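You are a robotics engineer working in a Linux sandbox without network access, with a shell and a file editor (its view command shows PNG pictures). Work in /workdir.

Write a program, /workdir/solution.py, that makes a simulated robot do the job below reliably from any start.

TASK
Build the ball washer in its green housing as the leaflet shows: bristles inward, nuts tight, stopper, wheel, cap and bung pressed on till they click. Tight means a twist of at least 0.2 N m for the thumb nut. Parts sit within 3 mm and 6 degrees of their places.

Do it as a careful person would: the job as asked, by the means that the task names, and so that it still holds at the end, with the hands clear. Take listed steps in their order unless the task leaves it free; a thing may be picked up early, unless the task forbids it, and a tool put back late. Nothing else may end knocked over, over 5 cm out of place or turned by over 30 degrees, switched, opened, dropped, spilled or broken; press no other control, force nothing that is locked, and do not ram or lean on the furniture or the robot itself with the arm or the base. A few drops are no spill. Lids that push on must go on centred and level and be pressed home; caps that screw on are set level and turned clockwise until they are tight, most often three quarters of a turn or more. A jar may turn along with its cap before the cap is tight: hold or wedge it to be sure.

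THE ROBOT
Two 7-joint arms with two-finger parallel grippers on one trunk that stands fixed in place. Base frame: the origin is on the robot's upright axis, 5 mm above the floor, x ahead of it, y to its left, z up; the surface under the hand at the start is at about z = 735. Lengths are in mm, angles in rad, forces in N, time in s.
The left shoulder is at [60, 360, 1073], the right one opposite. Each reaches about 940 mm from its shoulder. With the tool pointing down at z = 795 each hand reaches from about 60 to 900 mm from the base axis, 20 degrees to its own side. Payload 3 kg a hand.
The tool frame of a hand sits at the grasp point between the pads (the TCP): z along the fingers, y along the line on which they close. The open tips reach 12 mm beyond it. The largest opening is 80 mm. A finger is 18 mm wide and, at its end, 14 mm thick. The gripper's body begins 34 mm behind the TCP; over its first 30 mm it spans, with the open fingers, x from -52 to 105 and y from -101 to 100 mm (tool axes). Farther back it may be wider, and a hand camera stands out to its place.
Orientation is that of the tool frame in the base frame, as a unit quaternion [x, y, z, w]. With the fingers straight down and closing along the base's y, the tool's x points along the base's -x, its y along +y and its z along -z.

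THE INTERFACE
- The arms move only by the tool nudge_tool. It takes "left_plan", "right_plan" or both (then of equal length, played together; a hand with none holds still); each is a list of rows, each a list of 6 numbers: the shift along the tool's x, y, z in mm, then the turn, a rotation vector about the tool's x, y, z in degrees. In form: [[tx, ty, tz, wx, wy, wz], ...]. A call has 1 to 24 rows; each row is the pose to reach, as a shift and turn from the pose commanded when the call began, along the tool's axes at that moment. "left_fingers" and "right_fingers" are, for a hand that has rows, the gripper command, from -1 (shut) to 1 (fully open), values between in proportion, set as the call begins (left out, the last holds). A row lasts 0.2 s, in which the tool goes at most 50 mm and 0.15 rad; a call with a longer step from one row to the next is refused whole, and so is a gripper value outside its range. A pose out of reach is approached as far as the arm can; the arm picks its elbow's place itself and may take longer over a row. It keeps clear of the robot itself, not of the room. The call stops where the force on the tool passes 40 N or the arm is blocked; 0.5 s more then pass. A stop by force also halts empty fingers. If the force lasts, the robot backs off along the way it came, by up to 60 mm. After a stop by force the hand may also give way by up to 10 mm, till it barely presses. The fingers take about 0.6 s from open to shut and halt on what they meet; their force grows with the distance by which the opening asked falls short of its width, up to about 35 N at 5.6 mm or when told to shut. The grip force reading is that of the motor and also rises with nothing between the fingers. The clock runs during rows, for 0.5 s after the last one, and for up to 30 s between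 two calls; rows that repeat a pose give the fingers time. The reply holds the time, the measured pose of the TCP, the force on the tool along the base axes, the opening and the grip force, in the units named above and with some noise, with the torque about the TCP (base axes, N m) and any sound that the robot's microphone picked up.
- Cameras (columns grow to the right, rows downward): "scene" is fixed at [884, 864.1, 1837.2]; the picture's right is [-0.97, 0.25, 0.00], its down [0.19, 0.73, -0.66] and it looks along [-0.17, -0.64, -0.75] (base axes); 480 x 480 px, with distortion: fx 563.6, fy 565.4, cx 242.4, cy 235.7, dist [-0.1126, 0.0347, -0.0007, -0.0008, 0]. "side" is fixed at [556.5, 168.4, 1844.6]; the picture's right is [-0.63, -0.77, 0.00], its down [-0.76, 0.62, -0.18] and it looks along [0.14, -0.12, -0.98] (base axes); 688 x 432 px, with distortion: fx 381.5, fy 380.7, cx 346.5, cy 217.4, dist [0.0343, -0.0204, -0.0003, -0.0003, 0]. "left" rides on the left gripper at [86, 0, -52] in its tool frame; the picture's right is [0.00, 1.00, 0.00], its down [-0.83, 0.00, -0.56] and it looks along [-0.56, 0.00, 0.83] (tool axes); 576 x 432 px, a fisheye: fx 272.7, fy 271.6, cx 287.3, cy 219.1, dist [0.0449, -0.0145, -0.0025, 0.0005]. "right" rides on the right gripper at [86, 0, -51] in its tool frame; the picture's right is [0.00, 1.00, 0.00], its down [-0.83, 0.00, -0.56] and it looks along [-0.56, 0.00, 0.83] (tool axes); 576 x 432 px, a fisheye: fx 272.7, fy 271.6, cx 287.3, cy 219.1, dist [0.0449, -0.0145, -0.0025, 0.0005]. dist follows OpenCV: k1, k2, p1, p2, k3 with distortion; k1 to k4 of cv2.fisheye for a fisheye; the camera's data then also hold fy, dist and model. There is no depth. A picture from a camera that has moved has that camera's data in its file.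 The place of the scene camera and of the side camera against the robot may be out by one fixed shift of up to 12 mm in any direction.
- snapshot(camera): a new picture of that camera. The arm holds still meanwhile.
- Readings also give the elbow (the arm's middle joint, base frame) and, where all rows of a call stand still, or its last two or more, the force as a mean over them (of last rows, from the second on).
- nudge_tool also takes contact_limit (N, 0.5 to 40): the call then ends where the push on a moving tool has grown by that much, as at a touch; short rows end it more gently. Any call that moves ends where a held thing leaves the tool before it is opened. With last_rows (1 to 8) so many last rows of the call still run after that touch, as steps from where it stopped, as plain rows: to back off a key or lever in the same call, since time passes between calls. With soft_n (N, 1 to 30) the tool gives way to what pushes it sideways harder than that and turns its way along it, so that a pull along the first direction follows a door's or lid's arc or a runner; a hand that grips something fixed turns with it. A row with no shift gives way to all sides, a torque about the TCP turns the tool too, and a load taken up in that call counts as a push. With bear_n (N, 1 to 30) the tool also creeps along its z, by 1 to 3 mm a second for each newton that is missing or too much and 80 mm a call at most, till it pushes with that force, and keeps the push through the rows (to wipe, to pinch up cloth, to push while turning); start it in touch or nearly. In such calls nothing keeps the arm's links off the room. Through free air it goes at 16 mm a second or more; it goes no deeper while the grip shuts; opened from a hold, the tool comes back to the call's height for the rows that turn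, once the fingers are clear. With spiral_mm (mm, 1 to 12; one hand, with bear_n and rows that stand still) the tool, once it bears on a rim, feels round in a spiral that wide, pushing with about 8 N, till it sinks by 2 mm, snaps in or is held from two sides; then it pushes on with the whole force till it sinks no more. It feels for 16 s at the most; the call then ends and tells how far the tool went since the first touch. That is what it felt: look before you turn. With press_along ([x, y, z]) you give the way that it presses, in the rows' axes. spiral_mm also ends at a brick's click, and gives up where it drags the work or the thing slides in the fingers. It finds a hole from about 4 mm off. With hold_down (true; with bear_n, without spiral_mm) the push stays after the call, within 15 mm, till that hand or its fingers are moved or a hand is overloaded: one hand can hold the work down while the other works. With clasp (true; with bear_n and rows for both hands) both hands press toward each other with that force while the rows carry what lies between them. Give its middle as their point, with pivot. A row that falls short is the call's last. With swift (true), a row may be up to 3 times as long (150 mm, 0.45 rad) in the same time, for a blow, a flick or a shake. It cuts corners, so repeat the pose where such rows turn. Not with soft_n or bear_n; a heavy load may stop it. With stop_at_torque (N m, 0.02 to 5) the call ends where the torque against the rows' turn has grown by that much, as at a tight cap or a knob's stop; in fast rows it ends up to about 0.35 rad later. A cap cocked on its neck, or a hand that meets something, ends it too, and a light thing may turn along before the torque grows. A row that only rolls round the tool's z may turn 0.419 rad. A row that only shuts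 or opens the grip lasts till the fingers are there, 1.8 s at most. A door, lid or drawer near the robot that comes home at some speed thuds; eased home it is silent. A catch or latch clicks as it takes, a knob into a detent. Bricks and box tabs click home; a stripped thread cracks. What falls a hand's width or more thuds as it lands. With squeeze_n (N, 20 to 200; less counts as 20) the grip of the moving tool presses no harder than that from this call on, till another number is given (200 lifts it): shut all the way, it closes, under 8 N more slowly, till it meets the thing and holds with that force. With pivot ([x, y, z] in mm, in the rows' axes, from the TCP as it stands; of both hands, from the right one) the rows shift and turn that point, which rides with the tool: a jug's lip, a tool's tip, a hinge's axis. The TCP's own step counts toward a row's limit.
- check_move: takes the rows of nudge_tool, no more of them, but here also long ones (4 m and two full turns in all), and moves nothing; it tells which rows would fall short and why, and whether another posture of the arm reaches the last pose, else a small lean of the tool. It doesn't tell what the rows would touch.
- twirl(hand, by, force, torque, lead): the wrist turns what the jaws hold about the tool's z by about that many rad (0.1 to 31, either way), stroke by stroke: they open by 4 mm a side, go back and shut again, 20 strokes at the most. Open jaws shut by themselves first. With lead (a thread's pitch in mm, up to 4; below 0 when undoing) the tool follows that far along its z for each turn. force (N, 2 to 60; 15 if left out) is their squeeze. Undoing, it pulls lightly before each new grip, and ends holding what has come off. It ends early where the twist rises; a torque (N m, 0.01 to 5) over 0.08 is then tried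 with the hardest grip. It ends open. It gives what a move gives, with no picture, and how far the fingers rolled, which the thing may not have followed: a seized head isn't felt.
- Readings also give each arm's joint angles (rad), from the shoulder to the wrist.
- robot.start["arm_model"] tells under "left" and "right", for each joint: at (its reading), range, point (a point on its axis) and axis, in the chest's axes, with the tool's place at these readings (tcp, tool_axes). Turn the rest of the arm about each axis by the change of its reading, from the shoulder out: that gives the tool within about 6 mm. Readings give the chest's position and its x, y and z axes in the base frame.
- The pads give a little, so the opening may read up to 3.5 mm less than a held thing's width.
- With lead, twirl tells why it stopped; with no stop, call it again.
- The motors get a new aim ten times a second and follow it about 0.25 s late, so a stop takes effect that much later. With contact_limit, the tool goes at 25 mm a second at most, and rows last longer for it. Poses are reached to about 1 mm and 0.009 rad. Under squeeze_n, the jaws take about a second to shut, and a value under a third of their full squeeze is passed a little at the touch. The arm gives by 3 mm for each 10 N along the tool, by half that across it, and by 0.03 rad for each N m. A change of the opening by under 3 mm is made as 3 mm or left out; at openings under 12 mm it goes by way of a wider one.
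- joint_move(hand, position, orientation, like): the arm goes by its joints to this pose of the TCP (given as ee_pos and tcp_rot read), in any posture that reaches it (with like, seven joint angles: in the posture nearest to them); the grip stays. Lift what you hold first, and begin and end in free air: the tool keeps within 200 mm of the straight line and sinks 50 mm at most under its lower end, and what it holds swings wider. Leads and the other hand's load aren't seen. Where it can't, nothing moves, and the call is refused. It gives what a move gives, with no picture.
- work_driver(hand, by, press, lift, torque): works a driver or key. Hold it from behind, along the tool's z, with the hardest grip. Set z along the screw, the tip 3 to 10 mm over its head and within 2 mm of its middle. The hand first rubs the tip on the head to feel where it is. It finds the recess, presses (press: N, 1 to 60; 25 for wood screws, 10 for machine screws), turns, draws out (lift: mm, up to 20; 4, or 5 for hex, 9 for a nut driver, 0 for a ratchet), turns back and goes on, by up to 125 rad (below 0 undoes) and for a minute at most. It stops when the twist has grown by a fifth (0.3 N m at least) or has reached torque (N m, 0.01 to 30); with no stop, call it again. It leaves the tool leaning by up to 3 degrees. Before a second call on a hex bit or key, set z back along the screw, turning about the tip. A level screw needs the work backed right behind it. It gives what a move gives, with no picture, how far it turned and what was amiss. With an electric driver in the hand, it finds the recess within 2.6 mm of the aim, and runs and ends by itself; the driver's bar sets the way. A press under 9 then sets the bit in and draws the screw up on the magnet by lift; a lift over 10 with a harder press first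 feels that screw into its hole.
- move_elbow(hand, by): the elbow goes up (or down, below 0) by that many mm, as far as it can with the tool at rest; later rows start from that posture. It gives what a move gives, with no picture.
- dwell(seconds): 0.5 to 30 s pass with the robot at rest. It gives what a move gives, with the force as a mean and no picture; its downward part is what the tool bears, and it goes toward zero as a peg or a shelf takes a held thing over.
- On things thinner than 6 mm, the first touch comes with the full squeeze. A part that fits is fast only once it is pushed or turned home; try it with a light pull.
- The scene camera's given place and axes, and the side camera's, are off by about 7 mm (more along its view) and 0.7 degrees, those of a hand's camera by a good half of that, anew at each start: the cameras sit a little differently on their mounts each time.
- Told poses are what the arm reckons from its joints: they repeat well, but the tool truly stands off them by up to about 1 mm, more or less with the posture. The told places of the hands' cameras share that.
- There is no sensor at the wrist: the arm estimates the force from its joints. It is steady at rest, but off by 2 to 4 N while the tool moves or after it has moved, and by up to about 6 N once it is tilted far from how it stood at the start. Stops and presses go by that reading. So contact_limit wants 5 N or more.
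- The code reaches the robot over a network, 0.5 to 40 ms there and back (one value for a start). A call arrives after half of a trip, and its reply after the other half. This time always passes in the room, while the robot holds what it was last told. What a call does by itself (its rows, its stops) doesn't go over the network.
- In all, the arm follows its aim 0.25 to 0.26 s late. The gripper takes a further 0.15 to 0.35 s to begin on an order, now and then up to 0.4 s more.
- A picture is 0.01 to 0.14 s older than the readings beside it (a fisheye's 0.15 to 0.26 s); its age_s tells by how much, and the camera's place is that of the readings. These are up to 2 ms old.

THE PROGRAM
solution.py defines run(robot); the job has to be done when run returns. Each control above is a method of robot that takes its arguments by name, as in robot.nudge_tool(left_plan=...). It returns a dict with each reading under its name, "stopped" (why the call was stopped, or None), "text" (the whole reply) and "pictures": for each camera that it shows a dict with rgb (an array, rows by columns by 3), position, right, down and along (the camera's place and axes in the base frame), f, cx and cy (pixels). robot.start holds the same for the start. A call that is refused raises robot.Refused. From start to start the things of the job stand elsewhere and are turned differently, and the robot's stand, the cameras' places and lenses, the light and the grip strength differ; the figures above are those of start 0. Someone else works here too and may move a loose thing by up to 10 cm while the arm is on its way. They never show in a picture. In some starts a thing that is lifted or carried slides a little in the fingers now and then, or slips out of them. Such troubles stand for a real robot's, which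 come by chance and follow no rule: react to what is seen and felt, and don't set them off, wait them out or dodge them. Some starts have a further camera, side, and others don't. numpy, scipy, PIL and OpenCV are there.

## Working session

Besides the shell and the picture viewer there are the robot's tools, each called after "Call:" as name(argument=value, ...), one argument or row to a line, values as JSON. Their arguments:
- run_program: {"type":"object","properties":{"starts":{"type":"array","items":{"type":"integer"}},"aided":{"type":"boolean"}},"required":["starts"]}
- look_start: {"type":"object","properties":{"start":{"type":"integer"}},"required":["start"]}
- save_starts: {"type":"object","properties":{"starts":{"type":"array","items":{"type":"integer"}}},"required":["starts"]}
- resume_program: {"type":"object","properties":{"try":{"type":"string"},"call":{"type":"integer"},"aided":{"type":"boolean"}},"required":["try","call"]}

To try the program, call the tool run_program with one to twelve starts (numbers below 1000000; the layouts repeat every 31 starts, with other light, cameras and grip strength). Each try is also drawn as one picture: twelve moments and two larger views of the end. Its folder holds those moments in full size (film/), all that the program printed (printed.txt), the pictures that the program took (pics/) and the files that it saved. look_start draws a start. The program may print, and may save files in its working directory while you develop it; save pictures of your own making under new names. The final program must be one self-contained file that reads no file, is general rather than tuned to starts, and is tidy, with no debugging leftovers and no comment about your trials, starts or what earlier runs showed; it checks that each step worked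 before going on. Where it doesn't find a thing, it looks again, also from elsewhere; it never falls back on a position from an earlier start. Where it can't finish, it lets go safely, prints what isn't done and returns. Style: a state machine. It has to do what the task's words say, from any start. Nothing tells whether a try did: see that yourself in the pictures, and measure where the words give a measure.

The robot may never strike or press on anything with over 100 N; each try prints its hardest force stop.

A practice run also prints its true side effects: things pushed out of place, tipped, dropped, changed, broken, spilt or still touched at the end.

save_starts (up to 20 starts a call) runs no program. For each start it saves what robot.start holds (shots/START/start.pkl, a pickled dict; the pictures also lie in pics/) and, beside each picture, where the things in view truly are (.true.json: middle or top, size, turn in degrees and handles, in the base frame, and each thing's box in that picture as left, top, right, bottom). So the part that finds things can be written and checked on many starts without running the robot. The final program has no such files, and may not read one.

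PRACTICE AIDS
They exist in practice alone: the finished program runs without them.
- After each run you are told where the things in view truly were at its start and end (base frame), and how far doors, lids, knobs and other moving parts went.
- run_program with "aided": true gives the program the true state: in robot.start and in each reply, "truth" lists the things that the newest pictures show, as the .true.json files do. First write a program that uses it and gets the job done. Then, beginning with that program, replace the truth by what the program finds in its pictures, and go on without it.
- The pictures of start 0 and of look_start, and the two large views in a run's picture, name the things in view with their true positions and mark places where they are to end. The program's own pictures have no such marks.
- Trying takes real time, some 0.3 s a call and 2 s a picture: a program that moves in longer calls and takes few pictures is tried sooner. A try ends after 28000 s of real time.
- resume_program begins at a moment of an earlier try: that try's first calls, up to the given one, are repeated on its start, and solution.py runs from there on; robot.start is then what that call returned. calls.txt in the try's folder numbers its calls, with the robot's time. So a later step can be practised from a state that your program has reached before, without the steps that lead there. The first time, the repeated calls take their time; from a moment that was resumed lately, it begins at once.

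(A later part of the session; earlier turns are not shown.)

```bash
cd /workdir && cat src/20_models.py
```

```text
# ----------------------------------------------------------------------------------------------
# The hand, the housing and the parts
# ----------------------------------------------------------------------------------------------

CAMERA_AXES = turn((0, -34.2, 0)) @ turn((0, 0, 90))
IMAGE_CIRCLE = 1.06

# A finger's x runs outward from its pad, its y toward its tip and its z toward the camera.
FINGER = (Shape().prism(rectangle(0, 14.4, -5.5, 11.5), -8.8, 8.8)
          .prism([(8, -5), (18, -24), (26.5, -24), (15.8, -5)], -10, 10)
          .prism(rectangle(13, 26.5, -40, -23), -10.5, 10.5))
FINGER_MARKS = (Shape(1.0).line((9.39, -4, 8.4), (9.39, 9, 8.4))
                .line((14.38, -3, 8.4), (14.38, 9, 8.4))
                .line((2, 10.78, 8.4), (8, 10.78, 8.4))
                .line((7.93, -4.86, -7), (7.93, -4.86, 7))
                .line((1, -4.86, -8.04), (7, -4.86, -8.04))
                .line((16.5, -6, 8.45), (24.36, -20, 9.85))
                .line((9.11, -7, -9.37), (16.75, -20, -10.77)))
PALM = Shape().prism(rectangle(-24, 24, -101, 101), -100, -34)
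PAD_MIDDLE, PAD_HALF, TIP = 3.2, 8.8, 12.0


def box_skin(xs, ys, zs, spacing):
    """Points on the faces of a box."""
    lines = [spaced(*ends, spacing) for ends in (xs, ys, zs)]
    points = np.stack(np.meshgrid(*lines), axis=-1).reshape(-1, 3)
    return points[((points == points.min(axis=0)) | (points == points.max(axis=0))).any(axis=1)]


FINGER_SKIN = np.vstack([
    box_skin((0, 14.4), (-5, TIP), (-PAD_HALF, PAD_HALF), 3),
    [(15.5 + 1.1 * k, -5 - 1.9 * k, z) for k in range(11) for z in range(-10, 11, 4)]])
HAND_BOXES = np.array([[(-22, 22), (-101, 101), (-55, -34)], [(-31, 31), (-101, 101), (-100, -58)],
                       [(-52, -22), (-18, 18), (-80, -38)], [(60, 110), (-20, 20), (-85, -38)],
                       [(-50, 85), (-45, 45), (-160, -95)]])
HAND_SKIN = np.vstack([box_skin(*box, spacing) for box, spacing in zip(HAND_BOXES, (9, 12, 9, 9, 15))])


def attitude(facing, lean):
    """Tool axes with the camera's side toward a heading and the fingers leaning that way."""
    return turn(UP * facing) @ turn((0, -lean, 0)) @ turn((180, 0, 0))


def finger_frames(width):
    return [pose((0, side * width / 2, 0), np.array([[0, 0, 1], [side, 0, 0], [0, 1, 0]]))
            for side in (1, -1)]


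def hand_bodies(tool, width):
    return [(PALM, tool)] + [(FINGER, tool @ frame) for frame in finger_frames(width)]


@dataclass(eq=False)
class Hold:
    """A way to hold a part."""
    tool: np.ndarray                # the tool's pose in the part's frame
    width: float
    opening: float
    cost: float

    @cached_property
    def boxes(self):
        """The room of the hand, with the fingers anywhere from shut to open."""
        return np.vstack([HAND_BOXES + (-3, 3), [
            [(-half, half), sorted(side * (np.array([self.width, self.opening]) / 2 + beyond)), (-40, end)]
            for half, beyond, end in ((PAD_HALF, (0, 15), TIP), (10, (8, 21), -5), (10.5, (13, 27), -14))
            for side in (1, -1)]])

    @cached_property
    def skin(self):
        return apply(self.tool, np.vstack([box_skin(*box, np.ptp(box[0]) / 4) for box in self.boxes]))

    @cached_property
    def spun(self):
        return [replace(self, tool=upright(0, yaw) @ self.tool) for yaw in range(0, 360, 90)]

    def shifted(self, shift):
        return replace(self, tool=self.tool @ pose(shift))

    def askew(self, angle):
        """The hold turned about the fingers, which turn the part after them as they shut."""
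        return replace(self, tool=self.tool @ upright(0, angle), opening=self.opening + 0.4 * abs(angle),
                       cost=self.cost + 0.3 * abs(angle))

    def differs(self, other):
        change = inverse(other.tool) @ self.tool
        return norm(change[:3, 3]) > 3 or norm(turn_vector(change)) > 5

    def sweeps(self, points, margin):
        """Whether the hand, coming in along its fingers, passes within a margin of any of the points."""
        points = apply(inverse(self.tool), points)[:, None]
        return ((points < self.boxes[:, :, 1] + margin).all(axis=2)
                & (points > self.boxes[:, :, 0] - margin)[..., :2].all(axis=2)).any()


LEANS = (-15, -8, 0, 8, 15, 20, 25, 30, 35, 40, 44, 48)
FACINGS = np.arange(0, 360, 7.5)


def from_above(width, lowest, facings=(0,), margin=12.0, aside=0.0, leans=LEANS):
    """Holds with the fingertips above a height of the upright part."""
    holds = []
    for facing, lean in itertools.product(facings, leans):
        axes = attitude(facing, lean)
        pads = UP * (lowest + PAD_HALF * (abs(axes[2, 0]) + abs(axes[2, 2])))
        holds.append(Hold(pose(pads + axes @ (0, aside, -PAD_MIDDLE), axes), width, width + margin,
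                          0.03 * abs(lean)))
    return holds


def from_any_side(width, middle, turns=((0, 0, 0),)):
    """Holds that pinch a point of the part along its y, or along that axis after one of the turns,
    with the middle of the pads or near their tips."""
    return [Hold(pose(middle, turn(first) @ attitude(0, lean)) @ pose(-UP * depth), width, width + 9, cost)
            for first in turns for lean in range(-165, 181, 15)
            for depth, cost in ((PAD_MIDDLE, 2), (TIP - 4, 4))]


STUDS = [polar(98.9, angle) for angle in (0, 115, -115)]
POST_SOCKET, GROOVE_SOCKET, DRAIN = (91.85, -99.9), (-101.9, -91.8), (-101.8, 92.05)
FILL_HOLE = (-50.0, 0.0)


def housing_shape():
    """The housing's x points from its label to the lone stud."""
    shape = Shape(3.0).prism(rectangle(-124.5, 118.55, -121.4, 121.4), 0, 7.75)
    for z in (0, 7.75):
        for x in (-124.5, 118.55):
            shape.line((x, -106, z), (x, 106, z))
        for y in (-121.4, 121.4):
            shape.line((-106, y, z), (106, y, z))
    shape.tube(77.57, 8, 64.05, 73.67, edges="").circle(73.67, 65.3).circle(77.57, 64.05)
    shape.tube(87.95, 46.2, 50.2, 77.5, edges="").circle(87.95, 50.2)
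    shape.tube(3.85, 8, 57, edges="flank")
    for stud in STUDS:
        shape.tube(6.8, 8, 80, at=stud).tube(2.8, 80, 98, at=stud, edges="flank").circle(2.4, 99, stud)
    return (shape.tube(10.26, 8, 38.65, 5.42, POST_SOCKET).tube(13.4, 8, 34.6, 8.5, GROOVE_SOCKET)
            .tube(11.3, 8, 28.6, 6.44, DRAIN))


HOUSING = housing_shape()
RIM = Shape(14.0).circle(73.67, 65.3).circle(77.57, 64.05)
RACK_SLOT = Shape(10.0).prism(rectangle(-23.5, 21, -27.5, 27.5), 0, 18.3)
TRAY = Shape(10.0).prism(rectangle(-24, 76, -72, 72), 0, 18.3)     # about the cap


def cover_shape():
    shape = Shape(2.0).tube(17, 25.5, 42, 9.2).tube(87, 0, 21, 78.5, edges="foot")
    shape.circle(22, 25.5, FILL_HOLE)
    corners = []
    for stud, following in ((STUDS[0], 115), (STUDS[1], 245), (STUDS[2], 0)):
        angle = heading(stud)
        ear = [stud + polar(13, angle + aside, 25.5) for aside in (-41.6, 0, 41.6)]
        before, after = polar(87, angle - 41.6, 25.5), polar(87, angle + 41.6, 25.5)
        shape.line(before, ear[0]).line(ear[2], after).circle(3.8, 25.5, stud)
        shape.circle(13, 25.5, stud, (angle - 41.6, angle + 41.6))
        shape.circle(87, 25.5, arc=(angle + 41.6, following - 41.6))
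        corners += [before, *ear, after, polar(87, (angle + following) / 2)]
    return shape.prism(np.array(corners)[:, :2], 21, 25.5)


def brush_shape():
    """A brush's bristles point along -x; its origin lies under the middle of its head."""
    shape = (Shape().prism(rectangle(-5.9, 5.9, -14.7, 14.7), 50.2, 63.6, edges="top foot flank")
             .prism(rectangle(0.9, 6, -14.75, 14.75), 3, 50, edges="flank")
             .prism(rectangle(0.9, 6, -12, 12), 0, 3, edges="foot")
             .prism(rectangle(-8.2, 0.9, -10.8, 10.8), 4, 48, bristles=True))
    for x, side in itertools.product((0.9, 6), (1, -1)):
        shape.line((x, side * 12, 0), (x, side * 14.75, 3))
    return shape


def leaflet_shape():
    """The leaning card, as a flight of steps."""
    shape = Shape(50.0)
    for step in range(27):
        shape.prism(rectangle(5.4 * step, 160, -218, 218), 10 * step, 10 * step + 10)
    return shape


# Colours are bounds on the logarithms of brightness, red / green and green / blue, each taken
# against the wood of the table in the same picture.
GREEN = [((-9, -9, -0.32), (0, -0.38, 9))]
BLUE = [((-9, -9, -9), (9, -0.25, -0.55))]
RED = [((-9, 0.3, -9), (9, 9, 0.25))]
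ORANGE = [((-9, 0.22, 0.2), (9, 9, 9))]
YELLOW = [((-9, -0.3, 0.25), (9, 0.27, 9)), ((-0.5, -0.36, 0.03), (9, -0.12, 9))]
BRASS = YELLOW + [((0.4, -9, -9), (9, 9, 9))]
WHITE = [((0.05, -0.45, -0.6), (9, -0.07, -0.1))]
GREY = [((-0.5, -0.45, -0.6), (9, -0.07, -0.13))]
BLACK = [((-9, -0.38, -0.6), (-0.22, 0.05, -0.02))]
WOOD = [((-2, -0.1, -0.15), (0.35, 0.2, 0.25))]


@dataclass(eq=False)
class Kind:
    """What a kind of thing looks like, and how it is taken and put in."""
    name: str
    shape: Shape
    colour: list
    inside: np.ndarray              # points that show its colour
    outside: np.ndarray             # points beside it that don't
    yaws: range = range(1)          # turns to try; a round thing has just one
    coloured: float = np.inf        # the height up to which it has its colour
    stands: float = 0.0             # height of its foot over the table, where it is laid out
    holds: list = ()
    spare_holds: list = ()          # to pick it up after a fall, and to pass it from hand to hand
    entry: float = 0.0              # height over its seat at which it first meets its mate
    drop: float = 0.0               # how far it may slide down by itself, once it is guided
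    proud: float = 0.0              # height over its seat at which it rests till pressed or screwed
    clicks: bool = False

    @property
    def round(self):
        return len(self.yaws) == 1

    def alike(self, frame, other):
        """Whether two frames put it in the same place."""
        off, middle = inverse(other) @ frame, self.shape.middle
        return norm(apply(off, middle) - middle) < 2.5 and (tilt_of(off) if self.round else norm(turn_vector(off))) < 4


def brush_kind(name, colour):
    inside = np.array([(x, y, 64) for x in (-2, 2) for y in (-11, -4, 4, 11)])
    outside = np.array([(x, y, 64) for x, y in ((0, -22), (0, 22), (-14, 0), (14, 0), (-40, 0), (40, 0))])
    return Kind(name, brush_shape(), colour, inside, outside, range(-60, 61, 6), stands=5, entry=47, drop=10,
                holds=from_above(12, 51, (90, 270), margin=8) + from_above(30, 51, (0, 180), margin=2.7),
                spare_holds=(from_any_side(30, (0, 0, 57), [(0, 0, 0), (0, 0, 180)])
                             + from_any_side(30, (1, 0, 26), [(0, 0, 0), (0, 0, 180)])
                             + from_any_side(21.6, (-7, 0, 20), [(0, 0, 0), (0, 0, 180)])
                             + from_any_side(14, (-1, 0, 16), [(0, 0, 90), (0, 0, -90)])
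                             + from_any_side(64, (1, 0, 32), [(90, 0, 0), (-90, 0, 0)])))


SQUARE = np.array([apply(upright(0, yaw), (1, y, 0)) for yaw in range(0, 360, 90)
                   for y in (-0.85, -0.4, 0.4, 0.85)])
LEAFLET_FACE = pose((0, 0, 0), turn((0, 28.2, 0)))
LEAFLET = Kind(
    "leaflet", leaflet_shape(), WHITE,
    apply(LEAFLET_FACE, [(0, y, z) for y in range(-200, 201, 50) for z in (6, 16)]),
    np.array([(-8, y, 0) for y in range(-200, 201, 50)] + [(5, -230, 0), (5, 230, 0)]), range(-66, 67, 3))
BODY = Kind("housing", HOUSING, GREEN, SQUARE * 113 + (-3, 0, 8), SQUARE * 133 + (-3, 0, 0), range(-78, 79, 3))
FLOOR_BRUSH = Kind(
    "floor brush", Shape().tube(52.8, 0, 4, edges="foot").tube(12.8, 11, 28, 4.2),
    BLUE, np.vstack([spots(8.5, 28), spots(52, 3, 4)]), spots(66, 0),
    holds=from_above(25.6, 15), entry=43, drop=16)
STIFF_BRUSH, SOFT_BRUSH = brush_kind("stiff brush", RED), brush_kind("soft brush", WHITE)
RING = Kind(
    "seal ring", Shape(3.0).tube(86.6, 0, 8.5, 78.5, edges="top foot"), RED, spots(82.5, 6, 16), spots(62, 0),
    holds=[hold for aside in (82.5, -82.5) for hold in from_above(8.1, 4, margin=8, aside=aside, leans=(-8, 0, 8))],
    entry=14, drop=12)
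ROTOR = Kind(
    "rotor brush",
    Shape().tube(18, 0, 33.3, edges="top foot", bristles=True).tube(5, 33.3, 86, edges="flank").circle(3.4, 88),
    YELLOW, spots(12, 33), spots(40, 0), coloured=33.5,
    holds=from_above(10, 58), spare_holds=from_any_side(36, UP * 18), entry=15, drop=3)
COVER = Kind(
    "cover", cover_shape(), WHITE, np.vstack([spots(79, 25.5, 12), np.array(STUDS) * 1.07 + UP * 25.5]),
    np.array([(-50, -12, 25.5), (-50, 12, 25.5), (0, 0, 42)] + [polar(97, a, 25.5) for a in (57, 180, -57)]),
    range(0, 360, 5), holds=from_above(34, 27.5, FACINGS), entry=19, drop=2)
NUT = Kind(
    "thumb nut", Shape().tube(13, 4, 13.3, 3.25, edges="top foot flank").tube(7, 0, 4, 3.25, edges="foot flank"),
    BRASS, spots(8.5, 13), spots(24, 6),
    holds=from_above(26, 3.5), spare_holds=from_any_side(26, UP * 8.5), entry=12, proud=6)
STOPPER = Kind(
    "stopper", Shape().tube(26, 6, 8.6, edges="top").tube(11, 8.6, 25).tube(21.5, 0, 6, edges="foot"),
    BLUE, spots(19, 8.6), spots(37, 4),
    holds=from_above(22, 12.5), spare_holds=from_any_side(52, UP * 6), entry=6, proud=2, clicks=True)
BUSH = Kind(
    "bearing bush",
    Shape().tube(13.7, 17.5, 27.5, 5.2, edges="top foot flank").tube(8.8, 0, 17.5, 5.2, edges="foot flank"),
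    GREY, spots(9.5, 27.5), spots(22, 20), stands=5, holds=from_above(27.4, 18),
    spare_holds=from_any_side(17.6, UP * 6) + from_any_side(27.4, UP * 21), entry=46, drop=3)
WHEEL = Kind(
    "wheel",
    Shape().tube(29.5, 15, 29.5, 6.5, edges="top foot flank").tube(11.7, 0, 15, 5.5, edges="foot flank"),
    BLACK, spots(22, 29.5), spots(42, 25),
    holds=from_above(58, 14), spare_holds=from_any_side(58, UP * 21), entry=18, proud=2, clicks=True)
GROOVE_BRUSH = Kind(
    "groove brush",
    Shape().tube(7.9, 0, 16, edges="foot flank", bristles=True).tube(7.9, 16, 40, edges="flank")
    .tube(8.5, 40, 46, edges="flank").tube(9.4, 46, 54, edges="flank").tube(10.4, 54, 71, edges="flank")
    .tube(6.9, 71, 77.5, edges="top"),
    YELLOW, spots(6, 10), spots(20, 0), coloured=16.5, stands=5,
    holds=from_above(20.8, 55), spare_holds=from_any_side(15.8, UP * 30), entry=25, drop=8)
POST = Kind(
    "towel post",
    Shape().tube(4.8, 0, 30, edges="foot flank").tube(6.8, 30, 85, edges="flank")
    .tube(12, 92, 94.6, edges="top").tube(6, 94.6, 100, edges="top"),
    GREY, spots(7, 97), spots(20, 97), stands=5, holds=from_above(13.6, 64),
    spare_holds=from_any_side(13.6, UP * 40) + from_any_side(9.6, UP * 16), entry=29, drop=8)
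BUNG = Kind(
    "bung", Shape().tube(6, 0, 10, edges="foot flank").tube(11.4, 10, 13, edges="top foot").tube(7.8, 13, 29.4),
    ORANGE, spots(4.5, 27), spots(22, 13), stands=9, holds=from_above(15.6, 15),
    spare_holds=from_any_side(22.8, UP * 9) + from_any_side(15.6, UP * 25), entry=11, proud=5, clicks=True)
CAP = Kind(
    "cap",
    Shape().tube(5.5, 0, 6.7, edges="foot flank").tube(13, 6.7, 15.5, edges="top foot flank")
    .tube(9, 15.5, 18.5, edges=""),
    RED, spots(8.5, 16), spots(21, 11), stands=12,
    holds=from_above(26, 8), spare_holds=from_any_side(26, UP * 11), entry=8, proud=2, clicks=True)


# The leaflet's steps: what goes in, and where its frame comes to lie in that of the housing.
COVER_SEAT = 61.3
COVER_TOP = COVER_SEAT + 26.2
STEPS = {
    FLOOR_BRUSH: [upright((0, 0, 16))],
    STIFF_BRUSH: [upright(polar(63.6, angle, 16), angle) for angle in (30, 150, -90)],
    SOFT_BRUSH: [upright(polar(63.6, angle, 16), angle) for angle in (-30, 90, -150)],
    RING: [upright((0, 0, 51.7))],
    ROTOR: [upright((0, 0, 44))],
    COVER: [upright((0, 0, COVER_SEAT))],
    NUT: [upright(stud + UP * COVER_TOP) for stud in STUDS],
    STOPPER: [upright((*FILL_HOLE, COVER_TOP - 6))],
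    BUSH: [upright((0, 0, 86.3))],
    WHEEL: [upright((0, 0, 115.3))],
    GROOVE_BRUSH: [upright((*GROOVE_SOCKET, 10))],
    POST: [upright((*POST_SOCKET, 10))],
    CAP: [upright((0, 0, 138.5))],
    BUNG: [upright((*DRAIN, 19))],
}
GUIDED_BY_COVER = (STOPPER, BUSH, WHEEL, CAP)
```

```bash
cd /workdir && cat src/70_machine.py
```

```text
# ----------------------------------------------------------------------------------------------
# The state machine
# ----------------------------------------------------------------------------------------------

WORK_AREA = np.array([740.0, 0.0, 735.0])
RUN_DOWN, TIGHT = 5.3, 0.22     # turns that leave a nut just loose; the twist of a tight one (N m)
PICK_SLACK, SKEWS = 2.0, (0, 8, -8, 16, -16, 24, -24)
MOST_SETBACKS = 6


class State(Enum):
    SURVEY = auto()
    CHOOSE = auto()
    SEARCH = auto()
    DRAW_FREE = auto()
    APPROACH = auto()
    GRASP = auto()
    ROUTE_ON = auto()
    HAND_OVER = auto()
    CARRY = auto()
    INSERT = auto()
    RELEASE = auto()
    PRESS = auto()
    VERIFY = auto()
    SCREW = auto()
    TIGHTEN = auto()
    RECOVER = auto()
    PUT_DOWN = auto()
    FINISH = auto()
    DONE = auto()


class Assembly:
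    """Each state is a method that returns the next state, or raises Trouble."""

    def __init__(self, robot):
        self.robot = robot
        self.arms = [Arm(robot, "right"), Arm(robot, "left")]
        self.arm = self.arms[0]             # the one at work
        self.bench = self.part = self.seat = None
        self.route = []                     # the takes by which the part gets to its seat
        self.hold = None                    # how it lies in the hand, while it is held
        self.goal = None                    # its frame on the seat
        self.setbacks, self.misses = Counter(), 0

    def run(self):
        state = State.SURVEY
        while state is not State.DONE:
            try:
                state = getattr(self, state.name.lower())()
            except (Trouble, self.robot.Refused) as trouble:
                print(f"{state.name.lower()}{f' ({self.kind.name})' if self.part else ''}: {trouble}")
                note("TROUBLE", state.name, str(trouble), self.arm.news)  #dev
                self.setbacks[self.part] += 1
                state = State.RECOVER if self.setbacks[self.part] < MOST_SETBACKS + 3 else State.FINISH

    @property
    def kind(self):
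        return self.part.kind

    @property
    def held_frame(self):
        return self.arm.tool @ inverse(self.hold.tool)

    # ---- getting about

    def clear(self, arm, tools):
        """The least room under the hand and its load at any of the poses."""
        relief = Relief(self.bench.bodies(self.part if arm.load else None), self.bench.table, 12)
        below = box_skin((-9, 9), (-55, 55), (0, TIP), 12)
        if arm.load:
            below = np.vstack([below, apply(inverse(self.hold.tool), self.kind.shape.skin)])
        return min(relief.room(np.vstack([arm.skin(tool), apply(tool, below)])) for tool in tools)

    def travel(self, arm, target, opening=None):
        """Up, across and down, with the other arm out of the way."""
        for other in self.arms:
            if other is not arm and target is not arm.rest and norm((other.tool - other.rest)[:3, 3]) > 20:
                self.travel(other, other.rest)
        level = max(arm.tool[2, 3], target[2, 3])
        if self.bench:
            ends = [raised(tool, level - tool[2, 3]) for tool in (arm.tool, target)]
            level += 15 - self.clear(arm, arm.way(*ends, stride=20))
        ends = [arm.within_reach(raised(tool, max(0.0, level - tool[2, 3]))) for tool in (arm.tool, target)]
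        if not arm.move(ends[0], *ends, ends[1], stride=30 if arm.load else 42, opening=opening):
            if arm.fell_short:
                arm.unwind()
            raise Trouble(f"the {arm.name} arm was stopped on its way")
        arm.lift_elbow()
        arm.settle(target, stride=25)

    def look_from(self, arm, tool):
        if self.bench:
            tool = raised(tool, max(0, 30 - self.clear(arm, [tool]), self.bench.table + 130 - tool[2, 3]))
        self.travel(arm, arm.within_reach(tool), opening=80)
        return arm.look()

    def look_round(self, point, distance):
        """Views of a point from three sides."""
        arm = min(self.arms, key=lambda arm: arm.distance(point) - 80 * (arm is self.arm))
        return [self.look_from(arm, tool) for tool in arm.round(point, distance)]

    # ---- finding things

    def survey(self):
        views = [self.look_from(arm, arm.aimed(WORK_AREA - 200 * arm.sense * LEFTWARD, 380, 180, -5))
                 for arm in self.arms[::-1]]
        guesses = colour_guesses(views, BODY, WORK_AREA, 520, 2)
        if not guesses:
            raise Trouble("no housing in sight")
        housing, _ = guesses[self.setbacks[None] % len(guesses)]
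        views, frames = [], []
        for arm in sorted(self.arms, key=lambda arm: arm.distance(housing[:3, 3]) > 900):
            close = [self.look_from(arm, tool) for tool in arm.round(housing[:3, 3], 270)]
            mount, frame = calibrate(close, housing)
            note("housing", frame[:3, 3], yaw_of(frame), support(close, HOUSING, frame))  #dev
            if support(close, HOUSING, frame) < 0.45:
                raise Trouble("the green thing is not the housing")
            if not frames or arm.distance(frame[:3, 3]) < 900:
                frames.append(frame)
            mean = np.mean(frames, axis=0)
            arm.mount, housing = mount, upright(mean[:3, 3], yaw_of(mean))
            *places, last = places_beside(housing, arm.sense)
            tools = [*(arm.over(place, 285) for place in places), arm.aimed(last, 305, heading(housing[:3, 3]) + 180, 0)]
            views += [close[-1], *(self.look_from(arm, tool) for tool in tools)]
        self.bench = Bench(housing)
        self.bench.take_stock(views)
        note("missing", [p.kind.name for p in self.bench.parts if p.lost])  #dev
        return State.CHOOSE

    def search(self):
        """Looks for a lost part: where it was last, then all over the table."""
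        part, bench, tried = self.part, self.bench, []
        places = [part.frame[:3, 3], bench.housing[:3, 3],
                  *(place for arm in self.arms for place in places_beside(bench.housing, arm.sense)[:3])]
        for place in sorted(places, key=lambda place: norm(place - places[0])):
            place = np.append(place[:2], bench.table)
            for lead in Hunt(self.look_round(place, 300), part, place, 220, bench).promising():
                if all(norm(lead - other) > 15 for other in tried):
                    tried.append(lead)
                    merit, frame = Hunt(self.look_round(lead, 215), part, lead, 30, bench).best(lead)
                    note("hunt", part.kind.name, lead, merit, frame[:3, 3], tilt_of(frame))  #dev
                    if merit > SURE - 0.03 * self.setbacks[part]:
                        part.frame, part.lost = frame, False
                        bench.note_if_seated(part)
                        return State.CHOOSE
        self.setbacks[part] += MOST_SETBACKS // 2
        raise Trouble("it is nowhere to be seen")

    def choose(self):
        """Takes up the next thing to do in the leaflet."""
        keep(self)  #dev
        bench = self.bench
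        lost = [part for part in bench.parts if part.lost]
        if lost:
            self.part = lost[0]
            return State.SEARCH
        if sum(p.seat is not None for p in self.bench.parts) >= LAST: return State.FINISH  #dev
        if not bench.undone():
            return State.FINISH
        kind = bench.undone()[0]
        loose, seats = [part for part in bench.all_of(kind) if part.seat is None], bench.free_seats(kind)
        if not loose:
            self.part = min(bench.all_of(NUT), key=lambda nut: (nut.done, nut.turns >= RUN_DOWN))
            return State.SCREW if self.part.turns < RUN_DOWN else State.TIGHTEN
        picks = {part: self.picks(part, kind.holds) for part in loose}
        places = [self.places(loose[0], seat, kind.holds) for seat in seats]
        routes = [{part: direct_route([[pick] for pick in picks[part]], takes) for part in loose} for takes in places]
        order = min(itertools.permutations(loose),
                    key=lambda order: sum(route_cost(row[part]) for row, part in zip(routes, order)))
        first = np.argmax([self.setbacks[part] for part in order])
        self.part, self.seat, holds = order[first], seats[first], usable_holds(kind)
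        self.route = routes[first][self.part] or best_route(
            kind, self.arms, self.picks(self.part, holds, SKEWS), self.places(self.part, self.seat, holds))
        note("==", kind.name, self.seat[:2, 3], told(self.route))  #dev
        return State.APPROACH if self.route else State.DRAW_FREE

    def picks(self, part, holds, skews=(0,)):
        return self.bench.site(part, part.frame).takes(self.arms, holds, PICK_SLACK, skews)

    def places(self, part, seat, holds, slack=0.0):
        return self.bench.site(part, self.bench.housing @ seat).takes(self.arms, holds, part.kind.drop + slack)

    def fingertips_on(self, take):
        """Sets shut fingers lightly on the top of the part."""
        if take is None:
            raise Trouble("no hand gets at it")
        self.arm = take.arm
        self.travel(self.arm, raised(take.tool, 15), opening=0)
        self.arm.move(raised(take.tool, -12), stride=2.5, contact_limit=6)

    def draw_free(self):
        """Draws a part that no hand can pick up to where one can, or else toward open ground."""
        part, bench, holds = self.part, self.bench, usable_holds(self.kind)
        site, ways, take = bench.site(part, part.frame), bench.free_ways(part), None
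        useful = (way for way in ways if bench.site(part, shifted(part.frame, way)).takes(self.arms, holds, 0))
        for way in itertools.chain(useful, ways):
            if take := site.touch(self.arms, way):
                break
        self.fingertips_on(take)
        note("draw", way)  #dev
        part.frame, part.lost = shifted(part.frame, way), True
        self.arm.move(shifted(self.arm.tool, way), stride=3, bear_n=6, press_along=self.arm.down)
        self.arm.move(raised(self.arm.tool, 40), stride=8)
        raise Trouble("it lay too awkwardly to be picked up")

    # ---- picking up

    def approach(self):
        """Comes down over the part, and looks whether it is still there."""
        pick, part = self.route[0], self.part
        self.arm, part.frame = pick.arm, pick.frame
        self.travel(pick.arm, pick.arm.within_reach(pick.above(self.kind, 72)), opening=80)
        far = pick.arm.look()
        pick.arm.settle(pick.above(self.kind, 12), stride=20)
        near, others = pick.arm.look(), self.bench.around(part.frame, part)
        pick.frame, _ = pin_down([near, far], self.kind, part.frame, others, 2.5)
        note("seen", (pick.frame - part.frame)[:3, 3], support([near], self.kind.shape, pick.frame, others), tint(near, self.kind, pick.frame))  #dev
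        if support([near], self.kind.shape, pick.frame, others) < 0.33:
            part.lost = True
            raise Trouble("it is no longer where it was")
        part.frame = part.taken_at = pick.frame
        return State.GRASP

    def grasp(self):
        arm, pick = self.arm, self.route[0]
        lack, _ = self.bench.site(self.part, pick.frame).lack(arm, pick.tool, pick.opening)
        arm.set_fingers(pick.opening)
        self.part.lost = True
        for aside in (0, 1, -1, 2, -2):
            arm.settle(pick.above(self.kind, 4) @ pose((0, aside, 0)))
            arm.move(raised(pick.tool, min(lack, PICK_SLACK)) @ pose((0, aside, 0)), stride=4, rest=2, contact_limit=8)
            if (arm.tool - pick.tool)[2, 3] < PICK_SLACK + 1:
                break
        else:
            raise Trouble("the fingers don't get round it")
        self.hold = pick.hold.shifted((inverse(pick.tool) @ arm.tool)[:3, 3] * (1, 0, 1))
        arm.grip(pick.hold.width)
        note("width", arm.width, pick.hold.width, aside, lack)  #dev
        arm.move(shifted(arm.tool, 25 * (pick.frame[:3, 2] if tilt_of(pick.frame) < 45 else UP)), stride=6)
        self.misses = 0
        return State.ROUTE_ON

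    def see_held(self):
        """Looks how the part lies in the hand; gives the view."""
        view = self.arm.look()
        old = self.hold  #dev
        self.hold = seen_hold(view, self.kind, self.hold)
        note("held", (inverse(self.hold.tool) @ old.tool)[:3, 3], turn_vector(inverse(self.hold.tool) @ old.tool), *seen_hold.last)  #dev
        return view

    def route_on(self):
        """Plans the rest of the way anew if the part is not held as was meant."""
        self.see_held()
        if self.hold.differs(self.route[0].hold):
            places = self.places(self.part, self.seat, [self.hold], 1.5)
            if not any(place.arm is self.arm for place in places):
                places = self.places(self.part, self.seat, usable_holds(self.kind))
            self.route = best_route(self.kind, self.arms, [Take(0, self.arm, self.hold)], places)
            note("replan", told(self.route))  #dev
            if not self.route:
                raise Trouble("it can't be put in as it lies in the hand")
        return State.CARRY if len(self.route) == 2 else State.HAND_OVER

    def hand_over(self):
        """Passes the part to the other hand, in the air before the housing."""
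        start, give, take, *rest = self.route
        self.hold = replace(self.hold, tool=give.hold.tool @ inverse(start.hold.tool) @ self.hold.tool)
        give.frame = pose(self.bench.meeting_point() - give.frame[:3, :3] @ self.kind.shape.middle, give.frame[:3, :3])
        take.frame = give.frame
        self.travel(give.arm, give.frame @ self.hold.tool)
        try:
            take.arm.settle(take.behind(170), opening=80)
            views = []
            for distance in (80, 45):
                take.arm.settle(take.behind(distance), stride=20, contact_limit=12)
                views.append(take.arm.look())
            hands = [body for arm in self.arms for body in hand_bodies(arm.tool, arm.width)]
            seen = checked_frame([*views, give.arm.look()], self.kind, take.frame, hands)
            note("meet", (seen - take.frame)[:3, 3], turn_vector(inverse(take.frame) @ seen), checked_frame.last)  #dev
            if norm(turn_vector(inverse(take.frame) @ seen)) > 12:
                self.hold = replace(self.hold, tool=inverse(seen) @ give.arm.tool)
                self.miss("it keeps turning in the hand")
                return State.ROUTE_ON
            take.frame = seen
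            take.arm.settle(take.behind(35), opening=take.hold.opening)
            take.arm.settle(take.tool, stride=4, contact_limit=9)
            take.arm.grip(take.hold.width)
            give.arm.let_go(give.hold.opening)
            self.arm, self.hold, self.route = take.arm, take.hold, [take, *rest]
        finally:
            free, = (arm for arm in self.arms if arm is not self.arm)
            free.let_go(max(free.width, (give if free is give.arm else take).hold.opening))
            free.move(free.tool @ pose(-45 * UP), stride=8)
            parting = free.look()
            free.move(free.tool @ pose(-125 * UP))
        frame = fit([self.arm.look(), parting], self.kind.shape, self.held_frame, (1, 0.4, 1, 0.5, 2, 0.5),
                    others=hand_bodies(self.arm.tool, self.arm.width), about=self.arm.tool)
        note("passed", (inverse(self.arm.tool) @ frame @ self.hold.tool)[:3, 3], turn_vector(inverse(self.arm.tool) @ frame @ self.hold.tool))  #dev
        self.hold = replace(self.hold, tool=inverse(frame) @ self.arm.tool)
        return State.ROUTE_ON

    def miss(self, complaint):
        self.misses += 1
        if self.misses > 2:
            raise Trouble(complaint)

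    # ---- putting in

    def over_goal(self, height):
        return raised(self.goal, height) @ self.hold.tool

    def height(self):
        return (self.held_frame - self.goal)[2, 3]

    def carry(self):
        """Brings the part over its seat, as the same camera sees them both."""
        self.goal = self.route[-1].frame
        shape, base = HOUSING, self.bench.housing
        if self.kind in GUIDED_BY_COVER:
            shape, base = COVER.shape, self.bench.all_of(COVER)[0].frame
        others = [body for body in self.bench.around(self.goal, self.part) if body[0] not in (HOUSING, shape)]
        self.travel(self.arm, self.over_goal(self.kind.entry + 25))
        for height in (8, 3):
            view = self.see_held()
            seen = fit([view], shape, base, (1, 1, 0.3, 0.03, 0.03, 0.2),
                       others=[*others, (self.kind.shape, self.held_frame)])
            note("goal", (seen @ inverse(base) @ self.route[-1].frame - self.goal)[:3, 3], support([view], shape, seen, [*others, (self.kind.shape, self.held_frame)]))  #dev
            self.goal = seen @ inverse(base) @ self.route[-1].frame
            self.arm.settle(self.over_goal(self.kind.entry + height), stride=10)
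        return State.INSERT

    def insert(self):
        """Lowers the part as far as the hand has room, and feels for the way in if it bears."""
        arm, kind = self.arm, self.kind
        lack, _ = self.bench.site(self.part, self.goal).lack(arm, self.over_goal(0), self.hold.opening)
        enough = max(lack, kind.proud) + (5 if kind is RING else 2.5)
        arm.clicked = False
        arm.move(self.over_goal(lack or -6), stride=2.5, contact_limit=7)
        note("insert", lack, self.height(), arm.force)  #dev
        if self.height() > enough and kind is not RING:
            arm.push(10, spiral_mm=4 + self.misses)
            note("spiral", self.height(), arm.force)  #dev
        if self.height() > enough:
            arm.look()  #dev
            arm.move(raised(arm.tool, kind.entry + 10 - self.height()), stride=5)
            self.miss("it doesn't go in")
            return State.CARRY
        if kind.clicks:
            arm.push(30)
            if not arm.clicked:
                note("noclick", self.height(), arm.force)  #dev
                arm.ease_off()
                arm.push(30, spiral_mm=3)
            note("push", self.height(), arm.force, arm.clicked)  #dev
        return State.RELEASE

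    def release(self):
        arm, part = self.arm, self.part
        arm.ease_off()
        arm.let_go(self.hold.opening)
        part.frame = raised(self.goal, 0 if arm.clicked else self.kind.proud)
        arm.move(raised(arm.tool, 45), stride=8, rest=2)
        return State.PRESS if self.kind.clicks and not arm.clicked else State.VERIFY

    def press(self):
        """Presses a part home with shut fingers, where the grip could not."""
        for arm in self.arms:
            arm.clicked = False
        self.fingertips_on(self.bench.site(self.part, self.part.frame).touch(self.arms))
        self.arm.move(raised(self.arm.tool, -20), stride=0.8, contact_limit=30)
        clicked = self.arm.clicked
        note("press", self.arm.force, clicked)  #dev
        self.arm.move(raised(self.arm.tool, 45), stride=8, rest=2)
        self.arm.set_fingers(80)
        if not clicked:
            raise Trouble("it did not click")
        return State.VERIFY

    def sits(self, frame):
        """Whether the part is seen at a frame, from where the hand is or else from all round."""
        others = self.bench.around(frame, self.part)
        return (seen_at([self.arm.look()], self.kind, frame, others)
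                or seen_at(self.look_round(apply(frame, self.kind.shape.middle), 200), self.kind, frame, others))

    def verify(self):
        if not self.sits(raised(self.goal, NUT.proud * (self.kind is NUT))):
            raise Trouble("it doesn't sit in its place")
        self.bench.build_in(self.part, self.seat)
        return State.CHOOSE

    # ---- the thumb nuts

    def reach_for_nut(self):
        """Brings open fingers round the nut; gives the first pose of a stroke and its angle."""
        take, angle = best_stroke(self.bench.site(self.part, self.part.frame), self.arms)
        if not angle:
            raise Trouble("no hand has room to turn it")
        note("stroke", told([take]), angle)  #dev
        self.arm, self.hold = take.arm, take.hold
        self.travel(self.arm, raised(take.tool, 30), opening=self.hold.opening)
        self.arm.settle(take.tool, stride=4, contact_limit=10)
        return take.tool, angle

    def stroke(self, first, angle, step=7.5, push=0.0, **options):
        """Turns the nut clockwise and comes back open; tells whether the turn came to its end."""
        def poses(start, end, step):
            angles = np.linspace(start, end, int(abs(end - start) / step - 1e-6) + 2)[1:]
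            return [moved(first, np.append((0, 0, 0), -UP * angle), self.part.frame[:3, 3]) for angle in angles]

        arm = self.arm
        if norm((arm.tool - first)[:3, 3]) > 1.2 or norm(turn_vector(inverse(first) @ arm.tool)) > 1:
            note("resettle", (arm.tool - first)[:3, 3])  #dev
            arm.settle(first)
        arm.set_fingers(0)
        forth = [raised(tool, -push) for tool in poses(0, angle, step)]
        ended = arm.follow(forth, start=first, **options)
        note("turn", ended, arm.width, arm.force, truth_of(NUT, arm.tool))  #dev
        last = forth[-1] if ended else arm.tool
        angle = (yaw_of(first) - yaw_of(last) + 90) % 360 - 90
        self.part.turns += angle / 360
        arm.set_fingers(self.hold.opening)
        if not arm.follow(poses(angle, 0, 7.5) + [first], start=last):
            raise Trouble("the fingers caught beside it")
        return ended

    def screw(self):
        """Runs a nut down but leaves it loose, so that the cover is drawn on level."""
        nut, (first, angle) = self.part, self.reach_for_nut()
        while nut.turns < RUN_DOWN:
            if not self.stroke(first, min(angle, 360 * (RUN_DOWN - nut.turns) + 5), push=1.5 if nut.turns < 1 else 0.2):
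                raise Trouble("it doesn't run on its stud")
        self.arm.move(raised(self.arm.tool, 30), stride=8)
        return State.CHOOSE

    def tighten(self):
        """Turns a nut till it stops three strokes in a row, then till the pads slip on it."""
        first, angle = self.reach_for_nut()
        for _ in range(int(np.ceil(500 / angle))):
            self.stroke(first, angle, step=5)
        stops = 0
        for _ in range(25):
            stops = 0 if self.stroke(first, min(angle, 48), step=2, stop_at_torque=TIGHT) else stops + 1
            if stops == 3:
                break
        else:
            raise Trouble("it doesn't get tight")
        for _ in range(3):
            self.stroke(first, min(angle, 48), step=1)
        self.arm.move(raised(self.arm.tool, 45), stride=8, rest=2)
        if not self.sits(self.part.frame):
            raise Trouble("it isn't down on the cover")
        self.part.done = True
        return State.CHOOSE

    # ---- trouble, and the end

    def recover(self):
        """Lets things come to rest and frees the hand."""
        arm, reply = self.arm, self.robot.dwell(seconds=2)
        for each in self.arms:
            each.read(reply)
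        if arm.load and arm.width > 3:
            return State.PUT_DOWN
        if arm.load:
            self.part.frame = self.held_frame
        arm.let_go(min(80, arm.width + 4))
        if self.bench:
            arm.move(arm.within_reach(raised(arm.tool, max(0, 20 - self.clear(arm, [arm.tool])))), stride=8)
        if self.setbacks[self.part] >= MOST_SETBACKS:
            return State.FINISH
        return State.CHOOSE if self.bench else State.SURVEY

    def put_down(self):
        """Sets the part back where it was taken, or else where another one stood."""
        arm, bench = self.arm, self.bench
        for frame in [self.part.taken_at, *bench.vacant_places(self.part)]:
            for take in bench.site(self.part, frame).takes([arm], [self.hold], 8):
                self.travel(arm, raised(take.tool, 30))
                arm.move(raised(take.tool, -8), stride=2.5, contact_limit=6)
                self.part.frame = self.held_frame
                arm.ease_off()
                arm.let_go(self.hold.opening)
                arm.move(take.above(self.kind, 20), stride=8)
                return State.RECOVER
        raise Trouble("there is no room to put it down")

    def finish(self):
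        for arm in sorted(self.arms, key=lambda arm: not arm.load):
            try:
                if arm.load:
                    arm.move(raised(arm.tool, self.bench.table - arm.tool[2, 3]), stride=4, contact_limit=6)
                    arm.let_go(self.hold.opening)
                self.travel(arm, arm.rest)
            except (Trouble, self.robot.Refused) as trouble:
                print(f"finish: {trouble}")
        undone = self.bench.undone() if self.bench else list(STEPS)
        print("Not done: " + ", ".join(kind.name for kind in undone) if undone else "The ball washer is built.")
        return State.DONE


def run(robot):
    Assembly(robot).run()
```

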